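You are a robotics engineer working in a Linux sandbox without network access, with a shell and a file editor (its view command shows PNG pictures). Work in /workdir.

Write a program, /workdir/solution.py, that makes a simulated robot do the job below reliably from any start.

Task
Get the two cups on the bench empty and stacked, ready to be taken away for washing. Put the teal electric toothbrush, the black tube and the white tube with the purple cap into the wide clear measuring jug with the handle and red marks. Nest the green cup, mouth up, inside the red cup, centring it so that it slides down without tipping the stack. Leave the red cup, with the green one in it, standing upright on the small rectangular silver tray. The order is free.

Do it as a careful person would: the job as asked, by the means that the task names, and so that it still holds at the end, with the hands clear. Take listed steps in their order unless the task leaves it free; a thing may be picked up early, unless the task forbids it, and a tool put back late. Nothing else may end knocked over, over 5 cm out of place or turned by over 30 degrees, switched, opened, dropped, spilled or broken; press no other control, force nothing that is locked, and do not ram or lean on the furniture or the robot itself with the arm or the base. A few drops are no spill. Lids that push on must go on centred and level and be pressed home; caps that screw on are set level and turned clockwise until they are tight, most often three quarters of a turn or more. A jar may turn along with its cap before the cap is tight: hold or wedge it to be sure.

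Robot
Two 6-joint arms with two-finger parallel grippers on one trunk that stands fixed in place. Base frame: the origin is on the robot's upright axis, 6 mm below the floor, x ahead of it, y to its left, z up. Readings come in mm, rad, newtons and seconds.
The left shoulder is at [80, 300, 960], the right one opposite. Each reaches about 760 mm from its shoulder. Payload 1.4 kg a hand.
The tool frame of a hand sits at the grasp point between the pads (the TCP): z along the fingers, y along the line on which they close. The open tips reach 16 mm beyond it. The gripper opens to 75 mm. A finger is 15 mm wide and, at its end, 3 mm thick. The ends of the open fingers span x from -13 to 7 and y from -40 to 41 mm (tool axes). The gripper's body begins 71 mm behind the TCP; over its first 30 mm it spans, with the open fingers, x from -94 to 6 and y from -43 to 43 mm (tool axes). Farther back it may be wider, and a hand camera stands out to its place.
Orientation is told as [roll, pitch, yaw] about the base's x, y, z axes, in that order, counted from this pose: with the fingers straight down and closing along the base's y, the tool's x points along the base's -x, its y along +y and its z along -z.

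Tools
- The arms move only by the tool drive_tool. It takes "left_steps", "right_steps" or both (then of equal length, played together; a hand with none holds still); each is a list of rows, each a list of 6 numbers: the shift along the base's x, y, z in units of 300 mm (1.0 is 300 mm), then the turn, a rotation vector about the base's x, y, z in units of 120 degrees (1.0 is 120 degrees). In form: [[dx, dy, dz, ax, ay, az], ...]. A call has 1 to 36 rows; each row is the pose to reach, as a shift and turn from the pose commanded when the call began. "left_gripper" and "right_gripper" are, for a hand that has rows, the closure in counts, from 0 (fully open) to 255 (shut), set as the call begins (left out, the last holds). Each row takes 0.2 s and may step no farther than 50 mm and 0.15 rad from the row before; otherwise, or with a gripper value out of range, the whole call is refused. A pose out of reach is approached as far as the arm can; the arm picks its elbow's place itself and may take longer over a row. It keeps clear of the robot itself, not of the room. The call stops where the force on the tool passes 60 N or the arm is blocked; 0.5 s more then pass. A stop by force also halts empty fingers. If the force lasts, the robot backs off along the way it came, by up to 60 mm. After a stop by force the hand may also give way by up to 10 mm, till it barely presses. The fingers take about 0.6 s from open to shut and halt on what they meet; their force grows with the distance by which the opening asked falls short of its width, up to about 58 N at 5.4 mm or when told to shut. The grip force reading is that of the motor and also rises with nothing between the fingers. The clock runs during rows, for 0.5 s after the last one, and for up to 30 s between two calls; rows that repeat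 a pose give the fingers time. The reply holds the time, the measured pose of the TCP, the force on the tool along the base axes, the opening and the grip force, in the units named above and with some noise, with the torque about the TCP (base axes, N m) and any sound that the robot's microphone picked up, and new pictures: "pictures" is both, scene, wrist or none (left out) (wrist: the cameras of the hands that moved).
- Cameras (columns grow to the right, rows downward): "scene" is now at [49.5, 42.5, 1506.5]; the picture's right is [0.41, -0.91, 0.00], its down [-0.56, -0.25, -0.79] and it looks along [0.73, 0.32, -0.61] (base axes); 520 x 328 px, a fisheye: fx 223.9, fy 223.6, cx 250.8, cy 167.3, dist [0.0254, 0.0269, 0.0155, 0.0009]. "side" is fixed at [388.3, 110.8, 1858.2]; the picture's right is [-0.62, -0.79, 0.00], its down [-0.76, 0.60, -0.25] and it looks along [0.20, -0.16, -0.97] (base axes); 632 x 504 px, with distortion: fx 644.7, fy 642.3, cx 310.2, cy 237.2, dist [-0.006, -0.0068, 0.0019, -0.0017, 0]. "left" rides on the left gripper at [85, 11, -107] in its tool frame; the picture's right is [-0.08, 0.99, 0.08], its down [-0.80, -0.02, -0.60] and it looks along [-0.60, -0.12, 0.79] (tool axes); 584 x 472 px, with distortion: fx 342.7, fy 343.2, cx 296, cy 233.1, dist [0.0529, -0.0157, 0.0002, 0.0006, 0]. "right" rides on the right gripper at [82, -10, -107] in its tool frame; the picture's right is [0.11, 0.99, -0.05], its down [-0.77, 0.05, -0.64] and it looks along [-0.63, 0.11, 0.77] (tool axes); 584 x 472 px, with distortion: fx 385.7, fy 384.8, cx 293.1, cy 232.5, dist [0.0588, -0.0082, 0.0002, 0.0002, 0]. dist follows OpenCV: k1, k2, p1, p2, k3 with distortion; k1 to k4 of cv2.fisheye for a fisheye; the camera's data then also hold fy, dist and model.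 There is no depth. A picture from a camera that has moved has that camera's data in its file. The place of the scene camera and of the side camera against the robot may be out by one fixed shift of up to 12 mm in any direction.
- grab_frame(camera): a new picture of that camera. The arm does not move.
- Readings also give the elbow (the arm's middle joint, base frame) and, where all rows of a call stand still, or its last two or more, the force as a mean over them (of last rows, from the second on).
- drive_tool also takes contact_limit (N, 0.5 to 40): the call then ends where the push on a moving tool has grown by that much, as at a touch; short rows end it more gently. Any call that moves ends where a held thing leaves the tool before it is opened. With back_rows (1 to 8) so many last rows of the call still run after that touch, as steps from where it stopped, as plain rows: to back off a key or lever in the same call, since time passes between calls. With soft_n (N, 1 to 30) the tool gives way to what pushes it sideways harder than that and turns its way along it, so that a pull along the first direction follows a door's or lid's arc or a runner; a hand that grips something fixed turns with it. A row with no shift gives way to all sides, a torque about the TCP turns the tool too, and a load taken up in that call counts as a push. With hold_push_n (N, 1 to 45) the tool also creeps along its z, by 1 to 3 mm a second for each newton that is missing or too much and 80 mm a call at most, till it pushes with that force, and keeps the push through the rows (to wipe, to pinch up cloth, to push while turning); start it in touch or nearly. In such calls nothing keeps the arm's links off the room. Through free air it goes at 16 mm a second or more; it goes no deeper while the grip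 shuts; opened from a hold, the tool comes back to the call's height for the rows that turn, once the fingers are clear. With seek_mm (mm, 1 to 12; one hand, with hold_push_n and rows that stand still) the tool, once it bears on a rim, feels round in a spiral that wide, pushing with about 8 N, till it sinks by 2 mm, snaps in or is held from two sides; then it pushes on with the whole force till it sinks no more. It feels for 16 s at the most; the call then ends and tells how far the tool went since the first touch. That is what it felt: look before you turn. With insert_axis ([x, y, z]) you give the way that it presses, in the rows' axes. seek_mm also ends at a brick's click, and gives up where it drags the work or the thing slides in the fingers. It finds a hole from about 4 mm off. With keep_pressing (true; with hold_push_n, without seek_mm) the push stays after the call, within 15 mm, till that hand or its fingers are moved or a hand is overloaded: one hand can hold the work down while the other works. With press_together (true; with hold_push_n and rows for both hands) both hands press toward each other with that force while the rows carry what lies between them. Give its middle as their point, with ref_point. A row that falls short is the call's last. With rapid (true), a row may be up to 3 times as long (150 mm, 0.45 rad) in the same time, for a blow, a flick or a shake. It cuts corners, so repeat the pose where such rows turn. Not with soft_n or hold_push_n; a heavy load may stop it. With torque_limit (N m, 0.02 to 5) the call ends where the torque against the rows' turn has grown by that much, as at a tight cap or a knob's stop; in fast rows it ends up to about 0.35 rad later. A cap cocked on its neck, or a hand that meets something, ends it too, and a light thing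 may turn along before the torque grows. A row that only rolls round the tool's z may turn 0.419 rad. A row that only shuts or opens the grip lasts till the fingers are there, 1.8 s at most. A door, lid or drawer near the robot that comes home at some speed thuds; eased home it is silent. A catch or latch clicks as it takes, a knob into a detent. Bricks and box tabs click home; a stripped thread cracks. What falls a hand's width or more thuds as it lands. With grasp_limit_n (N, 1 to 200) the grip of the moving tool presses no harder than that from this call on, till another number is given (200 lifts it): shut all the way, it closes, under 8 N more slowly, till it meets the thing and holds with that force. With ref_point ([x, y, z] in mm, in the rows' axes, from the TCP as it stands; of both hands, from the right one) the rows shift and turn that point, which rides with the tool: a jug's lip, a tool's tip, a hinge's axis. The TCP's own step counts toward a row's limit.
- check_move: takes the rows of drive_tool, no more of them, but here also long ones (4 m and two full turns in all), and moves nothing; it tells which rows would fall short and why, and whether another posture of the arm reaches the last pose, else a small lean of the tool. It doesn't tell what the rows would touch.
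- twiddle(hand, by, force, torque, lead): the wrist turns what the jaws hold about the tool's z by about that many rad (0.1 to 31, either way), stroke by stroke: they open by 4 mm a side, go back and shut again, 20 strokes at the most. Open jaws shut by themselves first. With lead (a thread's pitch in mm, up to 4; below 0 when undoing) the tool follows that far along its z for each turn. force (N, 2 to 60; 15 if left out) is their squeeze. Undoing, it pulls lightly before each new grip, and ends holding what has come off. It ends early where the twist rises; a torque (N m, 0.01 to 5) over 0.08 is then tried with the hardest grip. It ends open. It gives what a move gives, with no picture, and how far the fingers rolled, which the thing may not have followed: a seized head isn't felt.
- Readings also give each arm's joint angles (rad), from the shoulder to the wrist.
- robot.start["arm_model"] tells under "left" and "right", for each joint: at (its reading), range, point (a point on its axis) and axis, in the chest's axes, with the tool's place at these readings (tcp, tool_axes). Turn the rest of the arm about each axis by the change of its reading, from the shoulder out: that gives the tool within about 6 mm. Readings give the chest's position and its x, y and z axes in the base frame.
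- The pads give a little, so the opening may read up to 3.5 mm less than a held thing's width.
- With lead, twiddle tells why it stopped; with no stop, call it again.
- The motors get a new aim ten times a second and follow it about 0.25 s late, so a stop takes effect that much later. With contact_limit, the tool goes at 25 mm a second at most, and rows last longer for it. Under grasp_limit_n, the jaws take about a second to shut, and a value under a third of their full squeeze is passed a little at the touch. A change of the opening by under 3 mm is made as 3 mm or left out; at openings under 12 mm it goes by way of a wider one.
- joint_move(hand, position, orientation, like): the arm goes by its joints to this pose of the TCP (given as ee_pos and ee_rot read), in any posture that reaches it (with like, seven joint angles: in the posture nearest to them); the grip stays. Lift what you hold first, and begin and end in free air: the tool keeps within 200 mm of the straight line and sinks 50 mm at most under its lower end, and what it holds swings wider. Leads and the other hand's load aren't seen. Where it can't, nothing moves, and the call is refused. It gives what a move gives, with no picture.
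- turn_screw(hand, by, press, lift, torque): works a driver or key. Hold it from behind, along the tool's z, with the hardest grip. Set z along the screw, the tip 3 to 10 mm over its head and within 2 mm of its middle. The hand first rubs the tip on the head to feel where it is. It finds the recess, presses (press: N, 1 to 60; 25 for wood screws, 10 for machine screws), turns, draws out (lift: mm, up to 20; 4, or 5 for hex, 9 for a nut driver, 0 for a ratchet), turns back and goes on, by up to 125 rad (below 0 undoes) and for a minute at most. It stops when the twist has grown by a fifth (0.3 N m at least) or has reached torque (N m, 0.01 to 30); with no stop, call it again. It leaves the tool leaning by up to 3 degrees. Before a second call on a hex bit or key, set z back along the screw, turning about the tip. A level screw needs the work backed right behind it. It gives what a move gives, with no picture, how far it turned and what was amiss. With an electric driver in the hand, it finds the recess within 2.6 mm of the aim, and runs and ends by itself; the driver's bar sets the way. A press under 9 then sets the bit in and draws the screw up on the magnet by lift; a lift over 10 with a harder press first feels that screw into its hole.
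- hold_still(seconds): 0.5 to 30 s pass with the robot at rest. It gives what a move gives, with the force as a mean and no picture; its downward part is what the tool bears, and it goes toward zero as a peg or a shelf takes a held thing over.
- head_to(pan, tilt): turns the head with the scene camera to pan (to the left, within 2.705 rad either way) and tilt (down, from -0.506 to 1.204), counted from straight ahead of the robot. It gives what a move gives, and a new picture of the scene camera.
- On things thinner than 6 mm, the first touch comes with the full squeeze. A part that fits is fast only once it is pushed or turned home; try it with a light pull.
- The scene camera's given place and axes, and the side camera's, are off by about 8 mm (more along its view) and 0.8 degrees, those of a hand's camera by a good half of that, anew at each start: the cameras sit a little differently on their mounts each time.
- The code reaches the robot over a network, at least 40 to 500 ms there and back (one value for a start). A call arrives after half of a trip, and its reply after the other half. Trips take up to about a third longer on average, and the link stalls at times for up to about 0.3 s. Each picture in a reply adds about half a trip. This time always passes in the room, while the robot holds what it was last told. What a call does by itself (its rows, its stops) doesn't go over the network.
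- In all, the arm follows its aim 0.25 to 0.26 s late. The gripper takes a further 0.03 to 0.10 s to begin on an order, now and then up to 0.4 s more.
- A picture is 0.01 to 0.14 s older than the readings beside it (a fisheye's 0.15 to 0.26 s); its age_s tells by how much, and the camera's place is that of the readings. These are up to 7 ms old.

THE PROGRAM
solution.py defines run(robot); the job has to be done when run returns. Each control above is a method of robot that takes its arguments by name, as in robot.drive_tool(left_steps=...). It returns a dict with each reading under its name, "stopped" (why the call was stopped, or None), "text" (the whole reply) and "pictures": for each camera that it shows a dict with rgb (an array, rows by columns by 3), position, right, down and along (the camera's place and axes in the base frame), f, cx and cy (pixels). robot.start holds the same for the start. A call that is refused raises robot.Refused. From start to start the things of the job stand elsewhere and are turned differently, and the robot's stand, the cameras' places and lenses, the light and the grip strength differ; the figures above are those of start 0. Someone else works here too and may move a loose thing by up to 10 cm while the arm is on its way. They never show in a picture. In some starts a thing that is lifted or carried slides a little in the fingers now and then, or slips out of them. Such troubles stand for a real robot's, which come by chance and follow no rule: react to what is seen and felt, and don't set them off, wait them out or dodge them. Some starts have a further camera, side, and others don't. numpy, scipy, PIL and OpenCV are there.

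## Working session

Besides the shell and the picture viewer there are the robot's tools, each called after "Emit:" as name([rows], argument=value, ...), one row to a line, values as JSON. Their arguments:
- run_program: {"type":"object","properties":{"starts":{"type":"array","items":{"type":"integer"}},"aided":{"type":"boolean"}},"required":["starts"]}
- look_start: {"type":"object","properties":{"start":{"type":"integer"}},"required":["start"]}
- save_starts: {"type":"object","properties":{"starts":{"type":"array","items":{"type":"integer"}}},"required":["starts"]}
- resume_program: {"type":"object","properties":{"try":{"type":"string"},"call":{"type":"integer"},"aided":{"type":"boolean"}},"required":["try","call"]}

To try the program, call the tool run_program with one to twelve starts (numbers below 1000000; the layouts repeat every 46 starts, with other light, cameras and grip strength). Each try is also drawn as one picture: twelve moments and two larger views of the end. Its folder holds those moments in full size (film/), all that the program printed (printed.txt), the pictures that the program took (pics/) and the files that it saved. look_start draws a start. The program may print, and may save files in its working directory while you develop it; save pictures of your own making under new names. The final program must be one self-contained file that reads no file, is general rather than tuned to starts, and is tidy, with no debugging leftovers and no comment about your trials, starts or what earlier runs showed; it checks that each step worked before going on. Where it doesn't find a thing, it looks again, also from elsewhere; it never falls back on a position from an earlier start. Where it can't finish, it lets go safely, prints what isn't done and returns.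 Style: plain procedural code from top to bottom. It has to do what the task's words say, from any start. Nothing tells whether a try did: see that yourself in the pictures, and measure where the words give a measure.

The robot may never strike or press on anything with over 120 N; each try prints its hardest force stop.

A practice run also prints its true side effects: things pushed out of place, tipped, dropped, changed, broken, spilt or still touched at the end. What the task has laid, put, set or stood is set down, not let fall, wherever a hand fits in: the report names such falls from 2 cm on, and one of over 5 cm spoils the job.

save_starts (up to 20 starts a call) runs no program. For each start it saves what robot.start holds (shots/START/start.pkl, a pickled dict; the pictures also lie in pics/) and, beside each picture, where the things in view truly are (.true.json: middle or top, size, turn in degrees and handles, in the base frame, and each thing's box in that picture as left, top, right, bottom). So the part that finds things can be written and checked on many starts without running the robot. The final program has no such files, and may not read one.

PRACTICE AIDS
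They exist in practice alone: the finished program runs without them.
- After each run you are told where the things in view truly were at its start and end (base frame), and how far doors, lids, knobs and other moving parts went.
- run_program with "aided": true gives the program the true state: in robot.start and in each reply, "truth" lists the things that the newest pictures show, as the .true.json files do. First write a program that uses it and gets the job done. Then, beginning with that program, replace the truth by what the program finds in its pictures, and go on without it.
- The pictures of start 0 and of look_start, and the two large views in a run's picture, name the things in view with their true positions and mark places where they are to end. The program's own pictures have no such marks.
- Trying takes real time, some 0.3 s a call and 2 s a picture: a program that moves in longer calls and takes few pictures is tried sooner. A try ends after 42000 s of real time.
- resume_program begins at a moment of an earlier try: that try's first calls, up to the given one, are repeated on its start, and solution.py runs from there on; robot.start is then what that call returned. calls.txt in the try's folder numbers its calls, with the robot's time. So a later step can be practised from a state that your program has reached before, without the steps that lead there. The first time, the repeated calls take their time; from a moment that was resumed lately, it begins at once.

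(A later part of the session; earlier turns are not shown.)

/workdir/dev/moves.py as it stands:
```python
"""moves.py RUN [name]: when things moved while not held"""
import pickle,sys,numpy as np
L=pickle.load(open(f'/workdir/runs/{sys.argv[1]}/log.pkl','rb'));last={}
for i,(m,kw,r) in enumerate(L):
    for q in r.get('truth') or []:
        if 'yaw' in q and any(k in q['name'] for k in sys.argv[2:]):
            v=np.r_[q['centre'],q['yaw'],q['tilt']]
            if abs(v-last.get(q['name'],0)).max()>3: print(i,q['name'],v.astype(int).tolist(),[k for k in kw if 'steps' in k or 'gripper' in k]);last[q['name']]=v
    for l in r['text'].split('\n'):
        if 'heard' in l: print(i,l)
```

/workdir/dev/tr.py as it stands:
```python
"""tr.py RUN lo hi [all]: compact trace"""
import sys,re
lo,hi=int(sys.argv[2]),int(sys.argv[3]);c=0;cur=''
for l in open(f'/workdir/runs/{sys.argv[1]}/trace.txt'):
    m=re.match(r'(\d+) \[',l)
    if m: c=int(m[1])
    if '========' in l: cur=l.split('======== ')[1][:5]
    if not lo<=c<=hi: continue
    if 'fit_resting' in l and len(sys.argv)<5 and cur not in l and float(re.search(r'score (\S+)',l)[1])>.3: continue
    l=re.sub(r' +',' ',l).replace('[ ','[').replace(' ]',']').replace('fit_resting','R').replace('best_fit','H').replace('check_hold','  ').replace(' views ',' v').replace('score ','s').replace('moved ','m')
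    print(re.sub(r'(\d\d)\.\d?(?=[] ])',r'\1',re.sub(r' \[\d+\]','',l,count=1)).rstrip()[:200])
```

Emit:
run_program(starts=[107,96,98,102,104,108,114,117,120,126], aided=true)

```text
start 107: the program ran to its end; ended at 1350 s after 435 calls; force stops 0; side effects: none; picture: runs/052_start107/film.png
truly, at the start (base frame, mm): electric toothbrush middle [544.0, -25.0, 936.0], turned 91.0 degrees; measuring jug middle [665.0, -267.0, 900.0], turned -82.0 degrees; face wash tube middle [655.0, -5.0, 928.0], turned 92.0 degrees; hair gel tube middle [596.0, -145.0, 890.0], turned 2.0 degrees; rinse mug middle [544.0, -25.0, 871.0], turned 91.0 degrees; red cup middle [655.0, -5.0, 876.0], turned 92.0 degrees; jewellery tray middle [625.0, 298.0, 836.0], turned -106.0 degrees; gold bangle middle [626.0, 439.0, 833.0], turned 88.0 degrees; hair roller middle [565.0, -457.0, 700.0], turned -87.0 degrees; polish drawer middle [604.0, 437.0, 706.0], slid to 36.9 (shut 0.0, open 240.0); silver locket middle [628.0, 519.0, 834.0], turned 88.0 degrees; hair roller middle [566.0, -504.0, 702.0], turned -87.0 degrees; toothbrush head middle [551.0, -25.0, 1033.0], turned to 0.0 degrees (shut 0.0, open 360.0); hair roller middle [557.0, -553.0, 700.0], turned -92.0 degrees; wide middle drawer middle [626.0, -67.0, 724.0], slid to 0.0 (shut 0.0, open 240.0); roller drawer middle [570.0, -568.0, 706.0], slid to 42.0 (shut 0.0, open 240.0)
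truly, at the end (base frame, mm): electric toothbrush middle [688.0, -247.0, 929.0], turned 6.0 degrees; measuring jug middle [666.0, -267.0, 900.0], turned -82.0 degrees; face wash tube middle [643.0, -269.0, 927.0], turned 119.0 degrees; hair gel tube middle [700.0, -262.0, 897.0], turned -112.0 degrees; rinse mug middle [633.0, 297.0, 880.0], turned 133.0 degrees; red cup middle [633.0, 297.0, 880.0], turned 131.0 degrees; jewellery tray middle [630.0, 297.0, 836.0], turned -107.0 degrees; toothbrush head middle [731.0, -274.0, 1012.0], turned to 0.0 degrees (shut 0.0, open 360.0); gold bangle middle [626.0, 439.0, 833.0], turned 88.0 degrees; silver locket middle [628.0, 519.0, 834.0], turned 88.0 degrees
truly, parts that move: polish drawer slides from 0 (shut) to 240 (open) mm: 36.9 at the start, 36.9 to 36.9 on the way, 36.9 at the end; toothbrush head turns from 0 (shut) to 360 (open) degrees: 0 at the start, 0 to 0 on the way, 0 at the end; wide middle drawer slides from 0 (shut) to 240 (open) mm: 0 at the start, 0 to 0 on the way, 0 at the end; roller drawer slides from 0 (shut) to 240 (open) mm: 42 at the start, 42 to 42 on the way, 42 at the end; toothbrush button slides from 0 (shut) to 3 (open) mm: -0 at the start, -0 to -0 on the way, -0 at the end; wax heat dial turns from 0 (shut) to 140 (open) degrees: 0 at the start, 0 to 0 on the way, 0 at the end; hair dryer switch turns from 0 (shut) to 50 (open) degrees: -0 at the start, -0 to -0 on the way, -0 at the end; roller heater switch turns from 0 (shut) to 50 (open) degrees: -0 at the start, -0 to -0 on the way, -0 at the end
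Trouble: not seen where expected: toothbrush @329
Done.

start 96: the program ran to its end; ended at 1229 s after 374 calls; force stops 0; side effects: red cup tipped; face wash on the floor; picture: runs/052_start96/film.png
truly, at the start (base frame, mm): electric toothbrush middle [554.0, 83.0, 926.0], turned 67.0 degrees; measuring jug middle [664.0, -115.0, 890.0], turned 90.0 degrees; face wash tube middle [672.0, 58.0, 918.0], turned 96.0 degrees; hair gel tube middle [536.0, -65.0, 880.0], turned -38.0 degrees; rinse mug middle [554.0, 83.0, 861.0], turned 67.0 degrees; red cup middle [672.0, 58.0, 866.0], turned 96.0 degrees; jewellery tray middle [666.0, 209.0, 826.0], turned 20.0 degrees; gold bangle middle [656.0, 379.0, 823.0], turned 84.0 degrees; toothbrush button middle [571.0, 76.0, 918.0], slid to -0.0 (shut 0.0, open 3.0); toothbrush head middle [561.0, 80.0, 1023.0], turned to 0.0 degrees (shut 0.0, open 360.0); silver locket middle [665.0, 458.0, 824.0], turned 84.0 degrees; wide middle drawer middle [616.0, -125.0, 714.0], slid to 0.0 (shut 0.0, open 240.0); polish drawer middle [671.0, 375.0, 696.0], slid to 0.0 (shut 0.0, open 240.0); lipstick cap middle [753.0, -260.0, 869.0], turned -96.0 degrees; lipstick middle [753.0, -260.0, 851.0], turned -96.0 degrees; red nail tips middle [770.0, -338.0, 831.0], turned -96.0 degrees
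truly, at the end (base frame, mm): electric toothbrush middle [640.0, -115.0, 925.0], turned 16.0 degrees; measuring jug middle [664.0, -115.0, 890.0], turned 90.0 degrees; face wash tube middle [586.0, 139.0, 13.0], turned 55.0 degrees; hair gel tube middle [681.0, -120.0, 884.0], turned -70.0 degrees; rinse mug middle [554.0, 83.0, 861.0], turned 67.0 degrees; red cup middle [690.0, 6.0, 36.0], turned 86.0 degrees; jewellery tray middle [666.0, 209.0, 826.0], turned 20.0 degrees; toothbrush head middle [642.0, -123.0, 1022.0], turned to 0.0 degrees (shut 0.0, open 360.0); toothbrush button middle [645.0, -133.0, 917.0], slid to -0.0 (shut 0.0, open 3.0); gold bangle middle [656.0, 379.0, 823.0], turned 84.0 degrees; silver locket middle [665.0, 458.0, 824.0], turned 84.0 degrees
truly, parts that move: toothbrush button slides from 0 (shut) to 3 (open) mm: -0 at the start, -0 to -0 on the way, -0 at the end; toothbrush head turns from 0 (shut) to 360 (open) degrees: 0 at the start, 0 to 0 on the way, 0 at the end; wide middle drawer slides from 0 (shut) to 240 (open) mm: 0 at the start, 0 to 0 on the way, 0 at the end; polish drawer slides from 0 (shut) to 240 (open) mm: 0 at the start, 0 to 0 on the way, 0 at the end; roller drawer slides from 0 (shut) to 240 (open) mm: 0 at the start, 0 to 0 on the way, 0 at the end; hair dryer switch turns from 0 (shut) to 50 (open) degrees: -0 at the start, -0 to -0 on the way, -0 at the end; wax heat dial turns from 0 (shut) to 140 (open) degrees: 0 at the start, 0 to 0 on the way, 0 at the end
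Trouble: not seen where expected: red cup @183
Trouble: the black tube slipped out of the fingers @194
Trouble: the black tube can't be found @217
Trouble: the red cup can't be found @239
Trouble: the red cup can't be found @261
Trouble: the red cup can't be found @283
Trouble: the red cup can't be found @305
Trouble: the black tube can't be found @327
Trouble: the black tube can't be found @347
Not done: the black tube in the jug, the red cup in the tray, the green cup in the red cup

start 98: the program ran to its end; ended at 954 s after 351 calls; force stops 0; side effects: none; picture: runs/052_start98/film.png
truly, at the start (base frame, mm): electric toothbrush middle [547.0, -53.0, 927.0], turned 93.0 degrees; measuring jug middle [608.0, -304.0, 891.0], turned -112.0 degrees; face wash tube middle [701.0, -36.0, 918.0], turned 80.0 degrees; hair gel tube middle [613.0, -139.0, 881.0], turned -59.0 degrees; rinse mug middle [547.0, -53.0, 861.0], turned 93.0 degrees; red cup middle [701.0, -36.0, 866.0], turned 80.0 degrees; jewellery tray middle [665.0, 128.0, 826.0], turned 28.0 degrees; gold bangle middle [593.0, 402.0, 823.0], turned 94.0 degrees; silver locket middle [587.0, 481.0, 824.0], turned 94.0 degrees; polish drawer middle [608.0, 400.0, 697.0], slid to 0.0 (shut 0.0, open 240.0); toothbrush button middle [565.0, -52.0, 918.0], slid to -0.0 (shut 0.0, open 3.0); toothbrush head middle [554.0, -52.0, 1023.0], turned to 0.0 degrees (shut 0.0, open 360.0); wide middle drawer middle [641.0, -101.0, 715.0], slid to 0.0 (shut 0.0, open 240.0); lipstick cap middle [740.0, -188.0, 870.0], turned -66.0 degrees; lipstick middle [740.0, -188.0, 852.0], turned -66.0 degrees; red nail tips middle [789.0, -325.0, 832.0], turned -101.0 degrees
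truly, at the end (base frame, mm): electric toothbrush middle [611.0, -315.0, 926.0], turned 139.0 degrees; measuring jug middle [608.0, -304.0, 891.0], turned -112.0 degrees; face wash tube middle [599.0, -277.0, 917.0], turned 30.0 degrees; hair gel tube middle [636.0, -289.0, 885.0], turned -86.0 degrees; rinse mug middle [669.0, 127.0, 870.0], turned 113.0 degrees; red cup middle [669.0, 127.0, 870.0], turned 80.0 degrees; jewellery tray middle [665.0, 128.0, 826.0], turned 28.0 degrees; toothbrush head middle [616.0, -310.0, 1022.0], turned to 0.0 degrees (shut 0.0, open 360.0); toothbrush button middle [623.0, -302.0, 917.0], slid to -0.0 (shut 0.0, open 3.0); gold bangle middle [593.0, 402.0, 823.0], turned 94.0 degrees; silver locket middle [587.0, 481.0, 824.0], turned 94.0 degrees; lipstick cap middle [740.0, -188.0, 870.0], turned -66.0 degrees
truly, parts that move: polish drawer slides from 0 (shut) to 240 (open) mm: 0 at the start, 0 to 0 on the way, 0 at the end; toothbrush button slides from 0 (shut) to 3 (open) mm: -0 at the start, -0 to -0 on the way, -0 at the end; toothbrush head turns from 0 (shut) to 360 (open) degrees: 0 at the start, 0 to 0 on the way, 0 at the end; wide middle drawer slides from 0 (shut) to 240 (open) mm: 0 at the start, 0 to 0 on the way, 0 at the end; hair dryer switch turns from 0 (shut) to 50 (open) degrees: -0 at the start, -0 to -0 on the way, -0 at the end; wax heat dial turns from 0 (shut) to 140 (open) degrees: 0 at the start, 0 to 0 on the way, 0 at the end
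Trouble: not seen where expected: green cup @258
Done.

start 102: the program ran to its end; ended at 1019 s after 365 calls; force stops 0; side effects: none; picture: runs/052_start102/film.png
truly, at the start (base frame, mm): electric toothbrush middle [538.0, -21.0, 937.0], turned 86.0 degrees; measuring jug middle [641.0, -313.0, 901.0], turned -103.0 degrees; face wash tube middle [674.0, -41.0, 928.0], turned 106.0 degrees; hair gel tube middle [499.0, -186.0, 891.0], turned 129.0 degrees; rinse mug middle [538.0, -21.0, 871.0], turned 86.0 degrees; red cup middle [674.0, -41.0, 876.0], turned 106.0 degrees; jewellery tray middle [636.0, 154.0, 836.0], turned 19.0 degrees; gold bangle middle [632.0, 315.0, 833.0], turned 87.0 degrees; nail polish cap middle [587.0, 304.0, 725.0], turned -98.0 degrees; nail polish cap middle [582.0, 257.0, 725.0], turned -85.0 degrees; nail polish cap middle [588.0, 343.0, 725.0], turned -95.0 degrees; nail polish cap middle [581.0, 217.0, 725.0], turned -88.0 degrees; silver locket middle [636.0, 395.0, 834.0], turned 87.0 degrees; wide middle drawer middle [578.0, -188.0, 725.0], slid to 38.7 (shut 0.0, open 240.0); nail polish cap middle [592.0, 384.0, 725.0], turned -103.0 degrees; polish drawer middle [605.0, 314.0, 707.0], slid to 41.8 (shut 0.0, open 240.0)
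truly, at the end (base frame, mm): electric toothbrush middle [625.0, -280.0, 936.0], turned 59.0 degrees; measuring jug middle [641.0, -313.0, 901.0], turned -103.0 degrees; face wash tube middle [627.0, -320.0, 927.0], turned 131.0 degrees; hair gel tube middle [657.0, -298.0, 895.0], turned 96.0 degrees; rinse mug middle [635.0, 159.0, 880.0], turned 115.0 degrees; red cup middle [635.0, 159.0, 880.0], turned 148.0 degrees; jewellery tray middle [635.0, 155.0, 836.0], turned 19.0 degrees; toothbrush head middle [632.0, -284.0, 1032.0], turned to -0.0 degrees (shut 0.0, open 360.0); toothbrush button middle [641.0, -289.0, 927.0], slid to -0.0 (shut 0.0, open 3.0); gold bangle middle [632.0, 315.0, 833.0], turned 87.0 degrees; silver locket middle [636.0, 395.0, 834.0], turned 87.0 degrees; lipstick cap middle [728.0, -377.0, 880.0], turned -82.0 degrees; wide middle drawer middle [578.0, -188.0, 725.0], slid to 38.7 (shut 0.0, open 240.0); lipstick middle [728.0, -377.0, 862.0], turned -82.0 degrees; polish drawer middle [605.0, 314.0, 707.0], slid to 41.8 (shut 0.0, open 240.0)
truly, parts that move: wide middle drawer slides from 0 (shut) to 240 (open) mm: 38.7 at the start, 38.7 to 38.7 on the way, 38.7 at the end; polish drawer slides from 0 (shut) to 240 (open) mm: 41.8 at the start, 41.8 to 41.8 on the way, 41.8 at the end; toothbrush head turns from 0 (shut) to 360 (open) degrees: 0 at the start, 0 to 0 on the way, -0 at the end; toothbrush button slides from 0 (shut) to 3 (open) mm: -0 at the start, -0 to -0 on the way, -0 at the end; hair dryer switch turns from 0 (shut) to 50 (open) degrees: -0 at the start, -0 to -0 on the way, -0 at the end; wax heat dial turns from 0 (shut) to 140 (open) degrees: 0 at the start, 0 to 0 on the way, 0 at the end; roller heater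 switch turns from 0 (shut) to 50 (open) degrees: -0 at the start, -0 to -0 on the way, -0 at the end; cleaner start button slides from 0 (shut) to 3 (open) mm: -0 at the start, -0 to -0 on the way, -0 at the end
Trouble: the green cup slipped out of the fingers @273
Done.

start 104: the program ran to its end; ended at 984 s after 387 calls; force stops 0; side effects: none; picture: runs/052_start104/film.png
truly, at the start (base frame, mm): electric toothbrush middle [539.0, 30.0, 938.0], turned 101.0 degrees; measuring jug middle [566.0, -249.0, 902.0], turned -173.0 degrees; face wash tube middle [650.0, 14.0, 930.0], turned 73.0 degrees; hair gel tube middle [545.0, -89.0, 892.0], turned 92.0 degrees; rinse mug middle [539.0, 30.0, 872.0], turned 101.0 degrees; red cup middle [650.0, 14.0, 877.0], turned 73.0 degrees; jewellery tray middle [594.0, 156.0, 838.0], turned 6.0 degrees; gold bangle middle [623.0, 346.0, 835.0], turned 86.0 degrees; silver locket middle [628.0, 426.0, 836.0], turned 86.0 degrees; polish drawer middle [638.0, 342.0, 708.0], slid to 0.0 (shut 0.0, open 240.0); toothbrush head middle [547.0, 32.0, 1035.0], turned to 0.0 degrees (shut 0.0, open 360.0); wide middle drawer middle [568.0, -157.0, 726.0], slid to 37.8 (shut 0.0, open 240.0); brush drawer middle [638.0, 342.0, 558.0], slid to 0.0 (shut 0.0, open 240.0); water beaker middle [815.0, 297.0, 895.0], turned 86.0 degrees; lipstick cap middle [748.0, -288.0, 881.0], turned -94.0 degrees; lipstick middle [748.0, -288.0, 863.0], turned -94.0 degrees
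truly, at the end (base frame, mm): electric toothbrush middle [563.0, -268.0, 937.0], turned 119.0 degrees; measuring jug middle [566.0, -249.0, 902.0], turned -173.0 degrees; face wash tube middle [560.0, -232.0, 929.0], turned 40.0 degrees; hair gel tube middle [595.0, -251.0, 896.0], turned 71.0 degrees; rinse mug middle [600.0, 155.0, 881.0], turned 119.0 degrees; red cup middle [600.0, 155.0, 881.0], turned 82.0 degrees; jewellery tray middle [594.0, 156.0, 838.0], turned 6.0 degrees; toothbrush head middle [570.0, -264.0, 1034.0], turned to 0.0 degrees (shut 0.0, open 360.0); gold bangle middle [623.0, 346.0, 835.0], turned 86.0 degrees; silver locket middle [628.0, 426.0, 836.0], turned 86.0 degrees; lipstick cap middle [748.0, -288.0, 881.0], turned -94.0 degrees; wide middle drawer middle [568.0, -157.0, 726.0], slid to 37.8 (shut 0.0, open 240.0)
truly, parts that move: polish drawer slides from 0 (shut) to 240 (open) mm: 0 at the start, 0 to 0 on the way, 0 at the end; toothbrush head turns from 0 (shut) to 360 (open) degrees: 0 at the start, 0 to 0 on the way, 0 at the end; wide middle drawer slides from 0 (shut) to 240 (open) mm: 37.8 at the start, 37.8 to 37.8 on the way, 37.8 at the end; brush drawer slides from 0 (shut) to 240 (open) mm: 0 at the start, 0 to 0 on the way, 0 at the end; toothbrush button slides from 0 (shut) to 3 (open) mm: -0 at the start, -0 to -0 on the way, -0 at the end; roller drawer slides from 0 (shut) to 240 (open) mm: 26.8 at the start, 26.8 to 26.8 on the way, 26.8 at the end; hair dryer switch turns from 0 (shut) to 50 (open) degrees: -0 at the start, -0 to -0 on the way, -0 at the end; wax heat dial turns from 0 (shut) to 140 (open) degrees: 0 at the start, 0 to 0 on the way, 0 at the end
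Done.

start 108: the program ran to its end; ended at 1050 s after 392 calls; force stops 0; side effects: none; picture: runs/052_start108/film.png
truly, at the start (base frame, mm): electric toothbrush middle [548.0, 91.0, 937.0], turned 110.0 degrees; measuring jug middle [660.0, -107.0, 901.0], turned 68.0 degrees; face wash tube middle [642.0, 83.0, 928.0], turned 74.0 degrees; hair gel tube middle [538.0, -93.0, 891.0], turned 34.0 degrees; rinse mug middle [548.0, 91.0, 871.0], turned 110.0 degrees; red cup middle [642.0, 83.0, 876.0], turned 74.0 degrees; jewellery tray middle [595.0, 268.0, 836.0], turned 147.0 degrees; gold bangle middle [595.0, 468.0, 833.0], turned 92.0 degrees; hair roller middle [584.0, -430.0, 700.0], turned -84.0 degrees; toothbrush head middle [555.0, 94.0, 1033.0], turned to 0.0 degrees (shut 0.0, open 360.0); polish drawer middle [576.0, 464.0, 706.0], slid to 34.3 (shut 0.0, open 240.0); hair roller middle [587.0, -478.0, 701.0], turned -83.0 degrees; silver locket middle [592.0, 547.0, 834.0], turned 92.0 degrees; hair roller middle [581.0, -527.0, 700.0], turned -88.0 degrees; roller drawer middle [596.0, -541.0, 706.0], slid to 47.4 (shut 0.0, open 240.0); hair roller middle [583.0, -570.0, 698.0], turned -84.0 degrees
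truly, at the end (base frame, mm): electric toothbrush middle [631.0, -105.0, 936.0], turned 90.0 degrees; measuring jug middle [658.0, -103.0, 901.0], turned 72.0 degrees; face wash tube middle [659.0, -140.0, 927.0], turned 20.0 degrees; hair gel tube middle [673.0, -100.0, 895.0], turned 128.0 degrees; rinse mug middle [598.0, 269.0, 880.0], turned 127.0 degrees; red cup middle [597.0, 269.0, 880.0], turned 126.0 degrees; jewellery tray middle [596.0, 268.0, 836.0], turned 147.0 degrees; toothbrush head middle [639.0, -105.0, 1032.0], turned to 0.0 degrees (shut 0.0, open 360.0); gold bangle middle [595.0, 468.0, 833.0], turned 92.0 degrees; silver locket middle [592.0, 547.0, 834.0], turned 92.0 degrees
truly, parts that move: toothbrush head turns from 0 (shut) to 360 (open) degrees: 0 at the start, 0 to 0 on the way, 0 at the end; polish drawer slides from 0 (shut) to 240 (open) mm: 34.3 at the start, 34.3 to 34.3 on the way, 34.3 at the end; roller drawer slides from 0 (shut) to 240 (open) mm: 47.4 at the start, 47.4 to 47.4 on the way, 47.4 at the end; wide middle drawer slides from 0 (shut) to 240 (open) mm: 0 at the start, 0 to 0 on the way, 0 at the end; toothbrush button slides from 0 (shut) to 3 (open) mm: -0 at the start, -0 to -0 on the way, -0 at the end; hair dryer switch turns from 0 (shut) to 50 (open) degrees: -0 at the start, -0 to -0 on the way, -0 at the end; wax heat dial turns from 0 (shut) to 140 (open) degrees: 0 at the start, 0 to 0 on the way, 0 at the end; cleaner start button slides from 0 (shut) to 3 (open) mm: -0 at the start, -0 to -0 on the way, -0 at the end
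Done.

start 114: the program ran to its end; ended at 1590 s after 626 calls; force stops 0; side effects: none; picture: runs/052_start114/film.png
truly, at the start (base frame, mm): electric toothbrush middle [541.0, 15.0, 934.0], turned 109.0 degrees; measuring jug middle [658.0, -251.0, 898.0], turned 150.0 degrees; face wash tube middle [669.0, 38.0, 926.0], turned 86.0 degrees; hair gel tube middle [693.0, -121.0, 888.0], turned -84.0 degrees; rinse mug middle [541.0, 15.0, 868.0], turned 109.0 degrees; red cup middle [669.0, 38.0, 873.0], turned 86.0 degrees; jewellery tray middle [667.0, 182.0, 834.0], turned 114.0 degrees; gold bangle middle [584.0, 401.0, 831.0], turned 96.0 degrees; silver locket middle [576.0, 480.0, 832.0], turned 96.0 degrees; polish drawer middle [599.0, 400.0, 704.0], slid to 0.0 (shut 0.0, open 240.0); toothbrush head middle [549.0, 17.0, 1031.0], turned to 0.0 degrees (shut 0.0, open 360.0); wide middle drawer middle [649.0, -100.0, 722.0], slid to 0.0 (shut 0.0, open 240.0); water beaker middle [786.0, 343.0, 891.0], turned 96.0 degrees; brush drawer middle [599.0, 400.0, 554.0], slid to 0.0 (shut 0.0, open 240.0); lipstick cap middle [776.0, -160.0, 877.0], turned -119.0 degrees; lipstick middle [776.0, -160.0, 859.0], turned -119.0 degrees
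truly, at the end (base frame, mm): electric toothbrush middle [644.0, -228.0, 934.0], turned 130.0 degrees; measuring jug middle [655.0, -253.0, 898.0], turned 151.0 degrees; face wash tube middle [566.0, -51.0, 841.0], turned 121.0 degrees; hair gel tube middle [663.0, -259.0, 889.0], turned -74.0 degrees; rinse mug middle [669.0, 180.0, 877.0], turned 150.0 degrees; red cup middle [669.0, 180.0, 877.0], turned 110.0 degrees; jewellery tray middle [667.0, 182.0, 834.0], turned 114.0 degrees; toothbrush head middle [646.0, -217.0, 1030.0], turned to 0.0 degrees (shut 0.0, open 360.0); gold bangle middle [584.0, 401.0, 831.0], turned 96.0 degrees; silver locket middle [576.0, 480.0, 832.0], turned 96.0 degrees
truly, parts that move: polish drawer slides from 0 (shut) to 240 (open) mm: 0 at the start, 0 to 0 on the way, 0 at the end; toothbrush head turns from 0 (shut) to 360 (open) degrees: 0 at the start, 0 to 0 on the way, 0 at the end; wide middle drawer slides from 0 (shut) to 240 (open) mm: 0 at the start, 0 to 0 on the way, 0 at the end; brush drawer slides from 0 (shut) to 240 (open) mm: 0 at the start, 0 to 0 on the way, 0 at the end; toothbrush button slides from 0 (shut) to 3 (open) mm: -0 at the start, -0 to -0 on the way, -0 at the end; hair dryer switch turns from 0 (shut) to 50 (open) degrees: -0 at the start, -0 to -0 on the way, -0 at the end; wax heat dial turns from 0 (shut) to 140 (open) degrees: 0 at the start, 0 to 0 on the way, 0 at the end; cleaner start button slides from 0 (shut) to 3 (open) mm: -0 at the start, -0 to -0 on the way, -0 at the end
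Trouble: the white tube can't be found @142
Trouble: the black tube doesn't go in @301
Trouble: the black tube doesn't go in @323
Trouble: the black tube doesn't go in @344
Trouble: the black tube doesn't go in @368
Trouble: the black tube doesn't go in @391
Trouble: the black tube doesn't go in @413
Trouble: the black tube doesn't go in @434
Trouble: the black tube doesn't go in @457
Trouble: the black tube doesn't go in @481
Trouble: the right arm finds no free way @481
Trouble: the right arm finds no free way @481
Trouble: the right arm finds no free way @481
Trouble: the right arm finds no free way @481
Trouble: the right arm finds no free way @481
Trouble: the right arm finds no free way @481
Trouble: the right arm finds no free way @481
Trouble: the right arm finds no free way @481
Trouble: the right arm finds no free way @481
Trouble: the right arm finds no free way @481
Not done: the black tube in the jug

start 117: the program ran to its end; ended at 1136 s after 436 calls; force stops 0; side effects: none; picture: runs/052_start117/film.png
truly, at the start (base frame, mm): electric toothbrush middle [533.0, 30.0, 925.0], turned 104.0 degrees; measuring jug middle [574.0, -280.0, 889.0], turned 0.0 degrees; face wash tube middle [641.0, -34.0, 917.0], turned 105.0 degrees; hair gel tube middle [511.0, -133.0, 879.0], turned 31.0 degrees; rinse mug middle [533.0, 30.0, 859.0], turned 104.0 degrees; red cup middle [641.0, -34.0, 864.0], turned 105.0 degrees; jewellery tray middle [662.0, 176.0, 825.0], turned -105.0 degrees; gold bangle middle [625.0, 343.0, 822.0], turned 87.0 degrees; silver locket middle [628.0, 422.0, 823.0], turned 87.0 degrees; polish drawer middle [614.0, 341.0, 695.0], slid to 25.3 (shut 0.0, open 240.0); toothbrush head middle [541.0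, 32.0, 1022.0], turned to 0.0 degrees (shut 0.0, open 360.0); wide middle drawer middle [614.0, -163.0, 713.0], slid to 0.0 (shut 0.0, open 240.0); lipstick cap middle [703.0, -261.0, 868.0], turned -88.0 degrees; lipstick middle [703.0, -261.0, 850.0], turned -88.0 degrees; brush drawer middle [640.0, 339.0, 545.0], slid to 0.0 (shut 0.0, open 240.0); water beaker middle [817.0, 282.0, 882.0], turned 87.0 degrees
truly, at the end (base frame, mm): electric toothbrush middle [543.0, -262.0, 924.0], turned 76.0 degrees; measuring jug middle [574.0, -280.0, 889.0], turned 0.0 degrees; face wash tube middle [548.0, -304.0, 916.0], turned 133.0 degrees; hair gel tube middle [576.0, -277.0, 883.0], turned 89.0 degrees; rinse mug middle [664.0, 171.0, 868.0], turned 140.0 degrees; red cup middle [664.0, 171.0, 868.0], turned 137.0 degrees; jewellery tray middle [662.0, 176.0, 825.0], turned -105.0 degrees; toothbrush head middle [550.0, -264.0, 1021.0], turned to 0.0 degrees (shut 0.0, open 360.0); toothbrush button middle [560.0, -267.0, 916.0], slid to -0.0 (shut 0.0, open 3.0); gold bangle middle [625.0, 343.0, 822.0], turned 87.0 degrees; silver locket middle [628.0, 422.0, 823.0], turned 87.0 degrees; lipstick cap middle [703.0, -261.0, 868.0], turned -88.0 degrees; lipstick middle [703.0, -261.0, 850.0], turned -88.0 degrees
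truly, parts that move: polish drawer slides from 0 (shut) to 240 (open) mm: 25.3 at the start, 25.3 to 25.3 on the way, 25.3 at the end; toothbrush head turns from 0 (shut) to 360 (open) degrees: 0 at the start, 0 to 0 on the way, 0 at the end; wide middle drawer slides from 0 (shut) to 240 (open) mm: 0 at the start, 0 to 0 on the way, 0 at the end; brush drawer slides from 0 (shut) to 240 (open) mm: 0 at the start, 0 to 0 on the way, 0 at the end; toothbrush button slides from 0 (shut) to 3 (open) mm: -0 at the start, -0 to -0 on the way, -0 at the end; hair dryer switch turns from 0 (shut) to 50 (open) degrees: -0 at the start, -0 to -0 on the way, -0 at the end; wax heat dial turns from 0 (shut) to 140 (open) degrees: 0 at the start, 0 to 0 on the way, 0 at the end; cleaner start button slides from 0 (shut) to 3 (open) mm: -0 at the start, -0 to -0 on the way, -0 at the end
Trouble: not seen where expected: red cup @231
Done.

start 120: the program ran to its end; ended at 1011 s after 375 calls; force stops 0; side effects: none; picture: runs/052_start120/film.png
truly, at the start (base frame, mm): electric toothbrush middle [562.0, -22.0, 934.0], turned 105.0 degrees; measuring jug middle [618.0, -298.0, 898.0], turned -81.0 degrees; face wash tube middle [715.0, -74.0, 925.0], turned 82.0 degrees; hair gel tube middle [527.0, -172.0, 888.0], turned 129.0 degrees; rinse mug middle [562.0, -23.0, 868.0], turned 105.0 degrees; red cup middle [715.0, -74.0, 873.0], turned 82.0 degrees; jewellery tray middle [601.0, 209.0, 833.0], turned 118.0 degrees; gold bangle middle [612.0, 360.0, 830.0], turned 88.0 degrees; silver locket middle [615.0, 440.0, 831.0], turned 88.0 degrees; polish drawer middle [627.0, 357.0, 703.0], slid to 0.0 (shut 0.0, open 240.0); wide middle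 drawer middle [606.0, -145.0, 722.0], slid to 0.0 (shut 0.0, open 240.0); lipstick cap middle [727.0, -206.0, 877.0], turned -117.0 degrees; lipstick middle [727.0, -206.0, 859.0], turned -117.0 degrees; red nail tips middle [739.0, -385.0, 839.0], turned -139.0 degrees; toothbrush head middle [569.0, -21.0, 1030.0], turned to 0.0 degrees (shut 0.0, open 360.0); brush drawer middle [627.0, 357.0, 553.0], slid to 0.0 (shut 0.0, open 240.0)
truly, at the end (base frame, mm): electric toothbrush middle [608.0, -259.0, 933.0], turned 78.0 degrees; measuring jug middle [618.0, -298.0, 898.0], turned -81.0 degrees; face wash tube middle [600.0, -306.0, 924.0], turned 113.0 degrees; hair gel tube middle [640.0, -283.0, 892.0], turned 89.0 degrees; rinse mug middle [599.0, 204.0, 877.0], turned 129.0 degrees; red cup middle [600.0, 204.0, 877.0], turned 93.0 degrees; jewellery tray middle [601.0, 209.0, 833.0], turned 118.0 degrees; toothbrush head middle [615.0, -261.0, 1029.0], turned to 0.0 degrees (shut 0.0, open 360.0); toothbrush button middle [626.0, -263.0, 924.0], slid to -0.0 (shut 0.0, open 3.0); gold bangle middle [612.0, 360.0, 830.0], turned 88.0 degrees; silver locket middle [615.0, 440.0, 831.0], turned 88.0 degrees; lipstick cap middle [727.0, -206.0, 877.0], turned -117.0 degrees; lipstick middle [727.0, -206.0, 859.0], turned -117.0 degrees
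truly, parts that move: polish drawer slides from 0 (shut) to 240 (open) mm: 0 at the start, 0 to 0 on the way, 0 at the end; wide middle drawer slides from 0 (shut) to 240 (open) mm: 0 at the start, 0 to 0 on the way, 0 at the end; toothbrush head turns from 0 (shut) to 360 (open) degrees: 0 at the start, 0 to 0 on the way, 0 at the end; brush drawer slides from 0 (shut) to 240 (open) mm: 0 at the start, 0 to 0 on the way, 0 at the end; toothbrush button slides from 0 (shut) to 3 (open) mm: -0 at the start, -0 to -0 on the way, -0 at the end; hair dryer switch turns from 0 (shut) to 50 (open) degrees: -0 at the start, -0 to -0 on the way, -0 at the end; wax heat dial turns from 0 (shut) to 140 (open) degrees: 0 at the start, 0 to 0 on the way, 0 at the end; roller heater switch turns from 0 (shut) to 50 (open) degrees: -0 at the start, -0 to -0 on the way, -0 at the end
Done.

start 126: the program ran to its end; ended at 1024 s after 384 calls; force stops 0; side effects: none; picture: runs/052_start126/film.png
truly, at the start (base frame, mm): electric toothbrush middle [561.0, -96.0, 925.0], turned 88.0 degrees; measuring jug middle [637.0, -390.0, 889.0], turned 3.0 degrees; face wash tube middle [699.0, -81.0, 916.0], turned 75.0 degrees; hair gel tube middle [616.0, -240.0, 879.0], turned -141.0 degrees; rinse mug middle [561.0, -96.0, 859.0], turned 88.0 degrees; red cup middle [699.0, -81.0, 864.0], turned 75.0 degrees; jewellery tray middle [694.0, 171.0, 824.0], turned -69.0 degrees; nail polish cap middle [507.0, 292.0, 714.0], turned -84.0 degrees; gold bangle middle [596.0, 390.0, 821.0], turned 94.0 degrees; nail polish cap middle [499.0, 413.0, 714.0], turned -86.0 degrees; nail polish cap middle [547.0, 327.0, 714.0], turned -78.0 degrees; nail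 polish cap middle [551.0, 287.0, 714.0], turned -81.0 degrees; nail polish cap middle [547.0, 374.0, 714.0], turned -91.0 degrees; nail polish cap middle [497.0, 458.0, 714.0], turned -99.0 degrees; nail polish middle [551.0, 287.0, 680.0], turned -81.0 degrees; nail polish middle [547.0, 327.0, 680.0], turned -78.0 degrees
truly, at the end (base frame, mm): electric toothbrush middle [607.0, -412.0, 924.0], turned 127.0 degrees; measuring jug middle [637.0, -390.0, 889.0], turned 3.0 degrees; face wash tube middle [612.0, -366.0, 915.0], turned 42.0 degrees; hair gel tube middle [644.0, -401.0, 883.0], turned -110.0 degrees; rinse mug middle [692.0, 174.0, 868.0], turned 101.0 degrees; red cup middle [693.0, 174.0, 868.0], turned 66.0 degrees; jewellery tray middle [694.0, 171.0, 824.0], turned -69.0 degrees; toothbrush head middle [613.0, -407.0, 1020.0], turned to 0.0 degrees (shut 0.0, open 360.0); toothbrush button middle [622.0, -401.0, 915.0], slid to -0.0 (shut 0.0, open 3.0); gold bangle middle [596.0, 390.0, 821.0], turned 94.0 degrees; silver locket middle [591.0, 470.0, 822.0], turned 94.0 degrees
truly, parts that move: toothbrush head turns from 0 (shut) to 360 (open) degrees: 0 at the start, 0 to 0 on the way, 0 at the end; wide middle drawer slides from 0 (shut) to 240 (open) mm: 32.6 at the start, 32.6 to 32.6 on the way, 32.6 at the end; polish drawer slides from 0 (shut) to 240 (open) mm: 47.8 at the start, 47.8 to 47.8 on the way, 47.8 at the end; toothbrush button slides from 0 (shut) to 3 (open) mm: -0 at the start, -0 to -0 on the way, -0 at the end; hair dryer switch turns from 0 (shut) to 50 (open) degrees: -0 at the start, -0 to -0 on the way, -0 at the end; curling wand switch turns from 0 (shut) to 50 (open) degrees: -0 at the start, -0 to -0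 on the way, -0 at the end; roller drawer slides from 0 (shut) to 240 (open) mm: 0 at the start, 0 to 0 on the way, 0 at the end; wax heat dial turns from 0 (shut) to 140 (open) degrees: 0 at the start, 0 to 0 on the way, 0 at the end
Done.
```

```bash
cd /workdir; python3 dev/tr.py 052_start96 150 196 all | cut -c1-190; python3 dev/moves.py 052_start96 "red cup" "face wash tube" | head -30
```

```text
150 set_fingers right 16 -> 16 F 0.1
154 R tooth [641 -114 920] tilt 0.0 err [2.5 1.4 -0.6] ttilt 0 s0.53 m5.7 v2
154 R jug [662 -127 888] tilt 0.0 err [-0.4 2.3 2.5] ttilt 0 s0.34 m1.5 v2
154 plan_move ======== black tube left cost 13 width 55 [675 57 994] h7 p80 stop [545 -20]
158 R tooth [640 -115 921] tilt 0.0 err [1.5 0.9 0.6] ttilt 0 s0.62 m1.6 v1
165 R red c [671 57 861] tilt 0.0 err [0.5 0.1 -1.1] ttilt 0 s0.57 m1.2 v3
165 R green [554 81 857] tilt 0.0 err [0.6 -0.2 0.4] ttilt 0 s0.57 m0.7 v3
165 R black [672 58 915] tilt 0.0 err [1.1 1.8 1.] ttilt 0 dyaw 1 s0.60 m1.9 v3
165 R tooth [640 -115 921] tilt 0.0 err [1.6 0.9 0.3] ttilt 0 s0.58 m1.4 v3
165 R jug [662 -128 889] tilt 0.0 err [-0.6 1.3 3.1] ttilt 0 s0.48 m1.2 v3
165 R tray [666 205 820] tilt 0.0 err [0.7 -2.8 -2.4] ttilt 0 s0.59 m1.6 v3
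169 R black [672 59 916] tilt 0.0 err [0.9 2.2 2.] ttilt 0 dyaw 0 s0.57 m1.1 v2
171 set_fingers left 0 -> 56 F 16.2
174 H black [671 58 1021] tilt 0.9 err [0.9 0.8 19] ttilt 1 dyaw 1 s0.49 m3.5 v2
174    False gap 56 hold [-1.3 -2.7 174] h-90 p80
176 R red c [672 57 860] tilt 0.0 err [1.2 0.4 -1.5] ttilt 0 s0.61 m2.1 v1
183 H black [545 -17 918] tilt 1.0 err [0. 1.5 4.] ttilt 1 dyaw 0 s0.37 m19 v3
183    True gap 56 hold [-0.4 -1.7 194] h-92 p80
183 R red c [665 60 861] tilt 0.0 err [104 79 -0.6] ttilt 0 s0.10 m6.4 v3
183 R green [554 81 857] tilt 0.0 err [1.2 -0.9 0.1] ttilt 0 s0.46 m1.7 v3
183 R tooth [642 -115 921] tilt 0.0 err [3. 0.4 -0.4] ttilt 0 s0.46 m1.1 v3
183 R jug [662 -131 889] tilt 0.0 err [-1.1 -1. 3.1] ttilt 0 s0.42 m3.1 v3
Trouble: not seen where expected: red cup @183
190 R green [555 81 857] tilt 0.0 err [2.6 -0. 0.2] ttilt 0 s0.39 m2.2 v4
190 R tooth [641 -115 920] tilt 0.0 err [1.8 0.7 -0.7] ttilt 0 s0.47 m1.0 v4
190 R white [679 -120 882] tilt 0.0 err [-0.4 0.8 1.8] ttilt 0 dyaw -1 s0.55 m3.1 v4
190 R jug [662 -131 887] tilt 0.0 err [-1.2 -1. 0.9] ttilt 0 s0.43 m4.1 v4
190 R tray [665 207 821] tilt 0.0 err [0.3 -0.3 -1.3] ttilt 0 s0.66 m1.2 v4
190 R red c [562 -17 862] tilt 0.0 err [2. 1.2 0.2] ttilt 0 s0.66 m16 v4
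192 R tray [665 205 820] tilt 0.0 err [0.2 -2.4 -2.] ttilt 0 s0.67 m1.1 v1
194 STOP stopped in row 18 (left hand): the held thing left the tool; the commanded pose is now the measured one ['left_ft_force: [-0.8, -0.6, 0.3]', 'left_grip_force: 0.1', 'right_ft_force:
Trouble: the black tube slipped out of the fingers @194
195 set_fingers left 43 -> 43 F 0.0
0 face wash tube [672, 58, 918, 96, 0] []
0 red cup [672, 58, 866, 96, 0] []
172 face wash tube [671, 59, 1006, 98, 1] ['left_steps']
177 face wash tube [578, -9, 919, 68, 1] ['left_steps']
177 red cup [592, -5, 866, 81, 0] ['left_steps']
178 face wash tube [547, -18, 918, 62, 1] ['left_steps']
178 red cup [562, -17, 866, 77, 0] ['left_steps']
193 face wash tube [393, 81, 972, 61, 4] ['left_steps']
193 red cup [690, 6, 36, 86, 90] ['left_steps']
193 heard: thud, thud
194 face wash tube [586, 139, 13, 55, 94] ['left_steps']
194 heard: thud, thud
```

```bash
cd /workdir; python3 dev/tr.py 052_start114 54 325 | grep -v "False" | cut -c1-170
```

```text
54 calibrate 3334
54 H red c [666 37 869] tilt 0.0 err [-2.6 -0.1 -3.2] ttilt 0 s0.49 m42 v20
54 R red c [666 38 869] tilt 0.0 err [-2.4 0. -3.8] ttilt 0 s0.49 m3.5 v20
54 R green [540 15 865] tilt 0.0 err [-0.3 0.5 -2.1] ttilt 0 s0.36 m2.2 v20
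54 R black [666 38 923] tilt 0.0 err [-2.2 0.7 -2.7] ttilt 0 dyaw 0 s0.59 m6.4 v20
54 R tooth [540 15 931] tilt 0.0 err [-0.6 0.2 -2.7] ttilt 0 s0.67 m0.7 v20
54 R white [690 -120 886] tilt 0.0 err [-2.2 0.6 -1.7] ttilt 0 dyaw -1 s0.55 m3.5 v20
54 R jug [669 -255 897] tilt 0.0 err [-1.1 2.9 -1.] ttilt 0 s0.44 m2.7 v20
54 R tray [664 184 827] tilt 0.0 err [-2.7 2.7 -6.1] ttilt 0 s0.66 m6.1 v20
54 survey bench 822 gauge [-1.4 0.3 -2.9]
54 plan_move ======== white tube right cost 12 width 47 [690 -120 940] h5 p55 stop None
55 set_fingers right 69 -> 68 F 0.1
57 R white [691 -121 886] tilt 0.0 err [0.1 -0.3 1.1] ttilt 0 dyaw -1 s0.55 m1.2 v1
63 R white [691 -120 885] tilt 0.0 err [0.1 0. 0.] ttilt 0 dyaw -0 s0.58 m1.6 v3
67 R white [692 -120 885] tilt 0.0 err [0.4 0.4 -0.1] ttilt 0 dyaw -0 s0.41 m0.5 v2
70 set_fingers right 0 -> 45 F 6.9
71 settle right miss [-1.3 0. 1.6] [-0.1 -0.1 0.2] lead [0. -0.5 -0.3 -1.1 0. 0.] F [-8.8, -2.9, -2.6]
73 H white [693 -119 925] tilt 0.8 err [-0.1 0.4 2.7] ttilt 1 dyaw 2 s0.48 m3.3 v2
77 travel right miss [-2.8 -0.2 -7.2] [-0.1 1.5 -0.2] lead [0. -0.5 -0.3 -1.1 0. 0.] F [-3.8, 0.0, -0.5]
82 H white [664 -253 1043] tilt 15 err [0.6 1.3 0.9] ttilt 15 dyaw 1 s0.54 m2.3 v3
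82    True gap 45 hold [0.5 1.4 110] h-90 p55
84 glide right miss [-1.5 -0.8 -5.8] [-0.1 1.3 -0.2] lead [0. -0.5 -0.3 -1.1 0. 0.] F [4.1, 0.5, 0.8]
88 H white [667 -251 1040] tilt 16 err [0.2 3.9 1.] ttilt 17 dyaw 1 s0.51 m1.9 v2
91 H white [674 -251 992] tilt 10 err [-0. 3.9 0.7] ttilt 10 dyaw 0 s0.45 m1.4 v2
95 H white [686 -252 919] tilt 0.8 err [-0. 0.6 5.] ttilt 1 dyaw 1 s0.42 m4.1 v2
97 set_fingers right 55 -> 54 F 0.1
100 R white [685 -254 891] tilt 0.0 err [31 3.9 3.] ttilt 34 dyaw -6 s0.10 m3.4 v2
103 R white [686 -252 890] tilt 0.0 err [33 6.4 2.7] ttilt 34 dyaw -7 s0.09 m1.5 v2
113 R white [854 -139 884] tilt 0.0 err [200 118 -3.3] ttilt 34 dyaw 81 s0.17 m9.1 v6
113 R white [845 -141 882] tilt 32 err [191 117 -5.5] ttilt 34 dyaw 21 s0.15 m22 v6
113 R white [859 -411 832] tilt 96 err [206 -152 -55] ttilt 34 dyaw -61 s0.24 m35 v6
142 R white [766 323 884] tilt 0.0 err [112 582 -4.1] ttilt 34 dyaw 17 s0.19 m881 v16
142 R white [780 329 886] tilt 23 err [126 587 -1.5] ttilt 34 dyaw -7 s0.16 m7.8 v16
142 R white [850 -399 838] tilt 92 err [196 -140 -49] ttilt 34 dyaw 90 s0.24 m23 v16
Trouble: the white tube can't be found @142
154 R white [851 -141 883] tilt 0.0 err [197 117 -4.6] ttilt 34 dyaw 65 s0.17 m7.5 v6
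154 R white [657 -257 887] tilt 33 err [3.5 1.1 -1.] ttilt 34 dyaw 0 s0.58 m11 v6
154 plan_move ======== toothbrush right cost 2.9 width 8 [540 15 990] h0 p90 stop None
155 set_fingers right 30 -> 30 F 0.1
164 R tooth [542 14 930] tilt 0.0 err [2.6 -0.9 -0.8] ttilt 0 s0.65 m2.3 v3
167 R tooth [542 14 930] tilt 0.0 err [3.2 -0.7 -0.6] ttilt 0 s0.55 m0.7 v2
170 set_fingers right 0 -> 6.4 F 50.5
173 H tooth [541 16 1030] tilt 0.2 err [2.2 -0.8 0.1] ttilt 1 s0.47 m3.3 v2
181 H tooth [648 -230 1092] tilt 3.2 err [2.1 -0.7 -0.3] ttilt 3 s0.59 m10 v3
181    True gap 6.4 hold [1.3 0.7 162] h-0 p93
187 H tooth [644 -241 1086] tilt 0.7 err [1.8 1. 0.1] ttilt 1 s0.58 m2.3 v2
190 settle right miss [-0.1 -0.3 2.1] [0.1 -0.3 -0.] lead [0. -0.3 -0.5 -1.1 0.1 0.1] F [-0.1, 0.4, 0.1]
192 H tooth [644 -241 1031] tilt 0.6 err [1.9 1.3 0.3] ttilt 1 s0.54 m2.1 v2
196 H tooth [643 -241 936] tilt 0.2 err [1.6 1.6 -2.5] ttilt 1 s0.31 m3.4 v2
198 set_fingers right 15 -> 15 F 0.2
202 R tooth [645 -240 928] tilt 0.0 err [1.9 1. -1.5] ttilt 0 s0.62 m4.6 v2
202 plan_move ======== black tube left cost 14 width 55 [670 38 1002] h-4 p80 stop [570 -70]
213 R black [667 38 923] tilt 0.0 err [-0.3 0.5 0.6] ttilt 0 dyaw 1 s0.42 m0.5 v3
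216 R black [667 39 924] tilt 0.0 err [-0.2 1. 1.] ttilt 0 dyaw 3 s0.35 m0.7 v2
219 set_fingers left 0 -> 56 F 16.7
220 glide left miss [-1.3 0.5 -11] [0.9 1.7 -0.1] lead [0. -0.5 -0.3 -1.1 0. 0.] F [-7.9, 4.3, -4.9]
222 settle left miss [-0.1 0. -3.] [0.4 0.6 -0.] lead [0. -0.6 -0.7 -1.8 -0. -0.] F [-3.1, 1.8, -5.4]
224 H black [670 40 1029] tilt 1.7 err [4.8 2.2 4.3] ttilt 1 dyaw -1 s0.42 m8.2 v2
228 travel left miss [-0.8 1.6 -11] [1.4 1.3 -0.] lead [0. -0.6 -0.7 -1.8 -0. -0.] F [6.3, -4.8, -1.1]
232 H black [566 -64 933] tilt 1.9 err [-0.4 2.5 0.7] ttilt 1 dyaw -0 s0.49 m2.5 v3
232    True gap 56 hold [1.4 -7.8 177] h-84 p79
238 H black [572 -69 941] tilt 0.6 err [1.2 2. 1.4] ttilt 1 dyaw -1 s0.52 m3.0 v2
241 H black [573 -70 935] tilt 0.6 err [0.5 1.7 1.9] ttilt 1 dyaw -1 s0.50 m3.0 v2
247 H black [572 -69 925] tilt 0.5 err [1.2 2.5 2.] ttilt 1 dyaw -1 s0.50 m3.0 v2
249 set_fingers left 65 -> 64 F 0.0
252 R black [573 -73 918] tilt 0.0 err [0.4 1.6 0.3] ttilt 0 dyaw 1 s0.53 m3.3 v2
255 R black [572 -73 918] tilt 0.0 err [0.3 1.5 0.5] ttilt 0 dyaw 1 s0.48 m3.4 v2
255 plan_move ======== black tube right cost 5.2 width 12 [574 -69 980] h60 p80 stop None
256 set_fingers right 34 -> 35 F 0.0
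258 R black [573 -73 918] tilt 0.0 err [1. 1.7 0.2] ttilt 0 dyaw 1 s0.53 m0.8 v1
265 R black [572 -72 917] tilt 0.0 err [0.3 2.4 -0.2] ttilt 0 dyaw 1 s0.50 m1.1 v3
265 R tooth [644 -240 928] tilt 0.0 err [0.9 1.2 -1.4] ttilt 0 s0.28 m1.0 v3
268 R black [571 -71 918] tilt 0.0 err [-1.1 3.5 0.5] ttilt 0 dyaw 3 s0.42 m1.8 v2
271 set_fingers right 0 -> 14 F 16.9
272 glide right miss [-2.4 -1.2 -9.4] [-0.3 1.9 0.2] lead [0. -0.5 -0.3 -1.1 0. 0.] F [1.0, 0.3, -4.5]
273 settle right miss [0. -0.3 -4.1] [-0.4 0.7 -0.5] lead [0.1 -0.6 -0.5 -1.5 0.1 -0.] F [1.9, -0.8, -4.4]
275 H black [568 -70 940] tilt 2.0 err [-1. 5.7 -0.8] ttilt 1 dyaw -1 s0.38 m5.9 v2
280 travel right miss [-0.1 -0.1 -12] [0.1 2.2 -0.3] lead [0.1 -0.6 -0.5 -1.5 0.1 -0.] F [8.1, 0.1, 1.0]
285 H black [669 -275 1064] tilt 2.8 err [-0.8 4.9 1.2] ttilt 1 dyaw -2 s0.54 m8.7 v3
285    True gap 12 hold [7.2 -0.3 165] h2 p79
286 travel right miss [0.7 -1.2 -13] [0.1 2.3 -0.8] lead [0.1 -0.6 -0.5 -1.5 0.1 -0.] F [8.4, -0.2, 1.7]
287 glide right miss [-0.1 -0.7 -11] [0. 2.2 -0.7] lead [0.1 -0.6 -0.5 -1.5 0.1 -0.] F [8.0, -0.4, 1.5]
294 H black [678 -275 1074] tilt 0.4 err [-1.4 4.4 -1.2] ttilt 2 dyaw -2 s0.56 m2.3 v2
297 H black [677 -275 1018] tilt 0.7 err [-1.8 4.3 -2.7] ttilt 2 dyaw -2 s0.51 m3.0 v2
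298 glide right miss [3.8 2.2 47] [-0.3 -7.3 0.6] lead [-0. -0.8 -1.1 -2. -0.3 -0.1] F [-0.6, 0.0, 4.4]
298 settle right miss [3.8 2.2 47] [-0.3 -7.3 0.6] lead [-0. -0.5 -0.8 -1.4 -0.2 -0.1] F [-0.6, 0.0, 4.4]
300 H black [683 -273 973] tilt 0.7 err [-5.5 1.4 -9.3] ttilt 5 dyaw 1 s0.46 m24 v2
300    True gap 12 hold [8. -0.6 172] h-1 p86
301 glide right miss [-0.9 1.4 -6.5] [0.2 1.7 0.] lead [-0. -0.5 -0.8 -1.4 -0.2 -0.1] F [-6.4, 0.9, -5.8]
Trouble: the black tube doesn't go in @301
305 travel right miss [-0.4 0. -6.7] [0.4 1.7 -0.2] lead [-0. -0.5 -0.8 -1.4 -0.2 -0.1] F [-5.4, 1.1, -4.0]
310 H black [687 -271 1085] tilt 8.8 err [-1.2 3.6 0.] ttilt 9 dyaw 0 s0.47 m29 v3
310    True gap 11 hold [9.1 -0.2 165] h-0 p76
312 glide right miss [0.2 0.9 -10] [0. 1.9 -0.1] lead [-0. -0.5 -0.8 -1.4 -0.2 -0.1] F [8.7, -2.4, 1.8]
316 H black [679 -278 1078] tilt 2.3 err [-3.7 3.3 2.2] ttilt 2 dyaw -0 s0.50 m6.8 v2
319 H black [680 -277 1026] tilt 1.6 err [-1.7 4. 8.4] ttilt 2 dyaw -1 s0.43 m8.0 v2
320 glide right miss [6. 5.5 48] [-0.2 -7.8 1.2] lead [-0. -0.8 -1. -1.9 -0.3 -0.] F [-0.5, 0.5, 4.7]
320 settle right miss [6. 5.5 48] [-0.2 -7.8 1.2] lead [-0. -0.5 -0.7 -1.4 -0.2 -0.] F [-0.5, 0.5, 4.7]
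322 H black [690 -271 981] tilt 0.4 err [-2.6 1.7 -1.6] ttilt 3 dyaw 1 s0.43 m22 v2
322    True gap 11 hold [7.2 -1.6 164] h-2 p83
323 glide right miss [-0.3 2. -9.7] [0.3 2. 0.2] lead [-0. -0.5 -0.7 -1.4 -0.2 -0.] F [-4.8, 0.2, -4.5]
Trouble: the black tube doesn't go in @323
```

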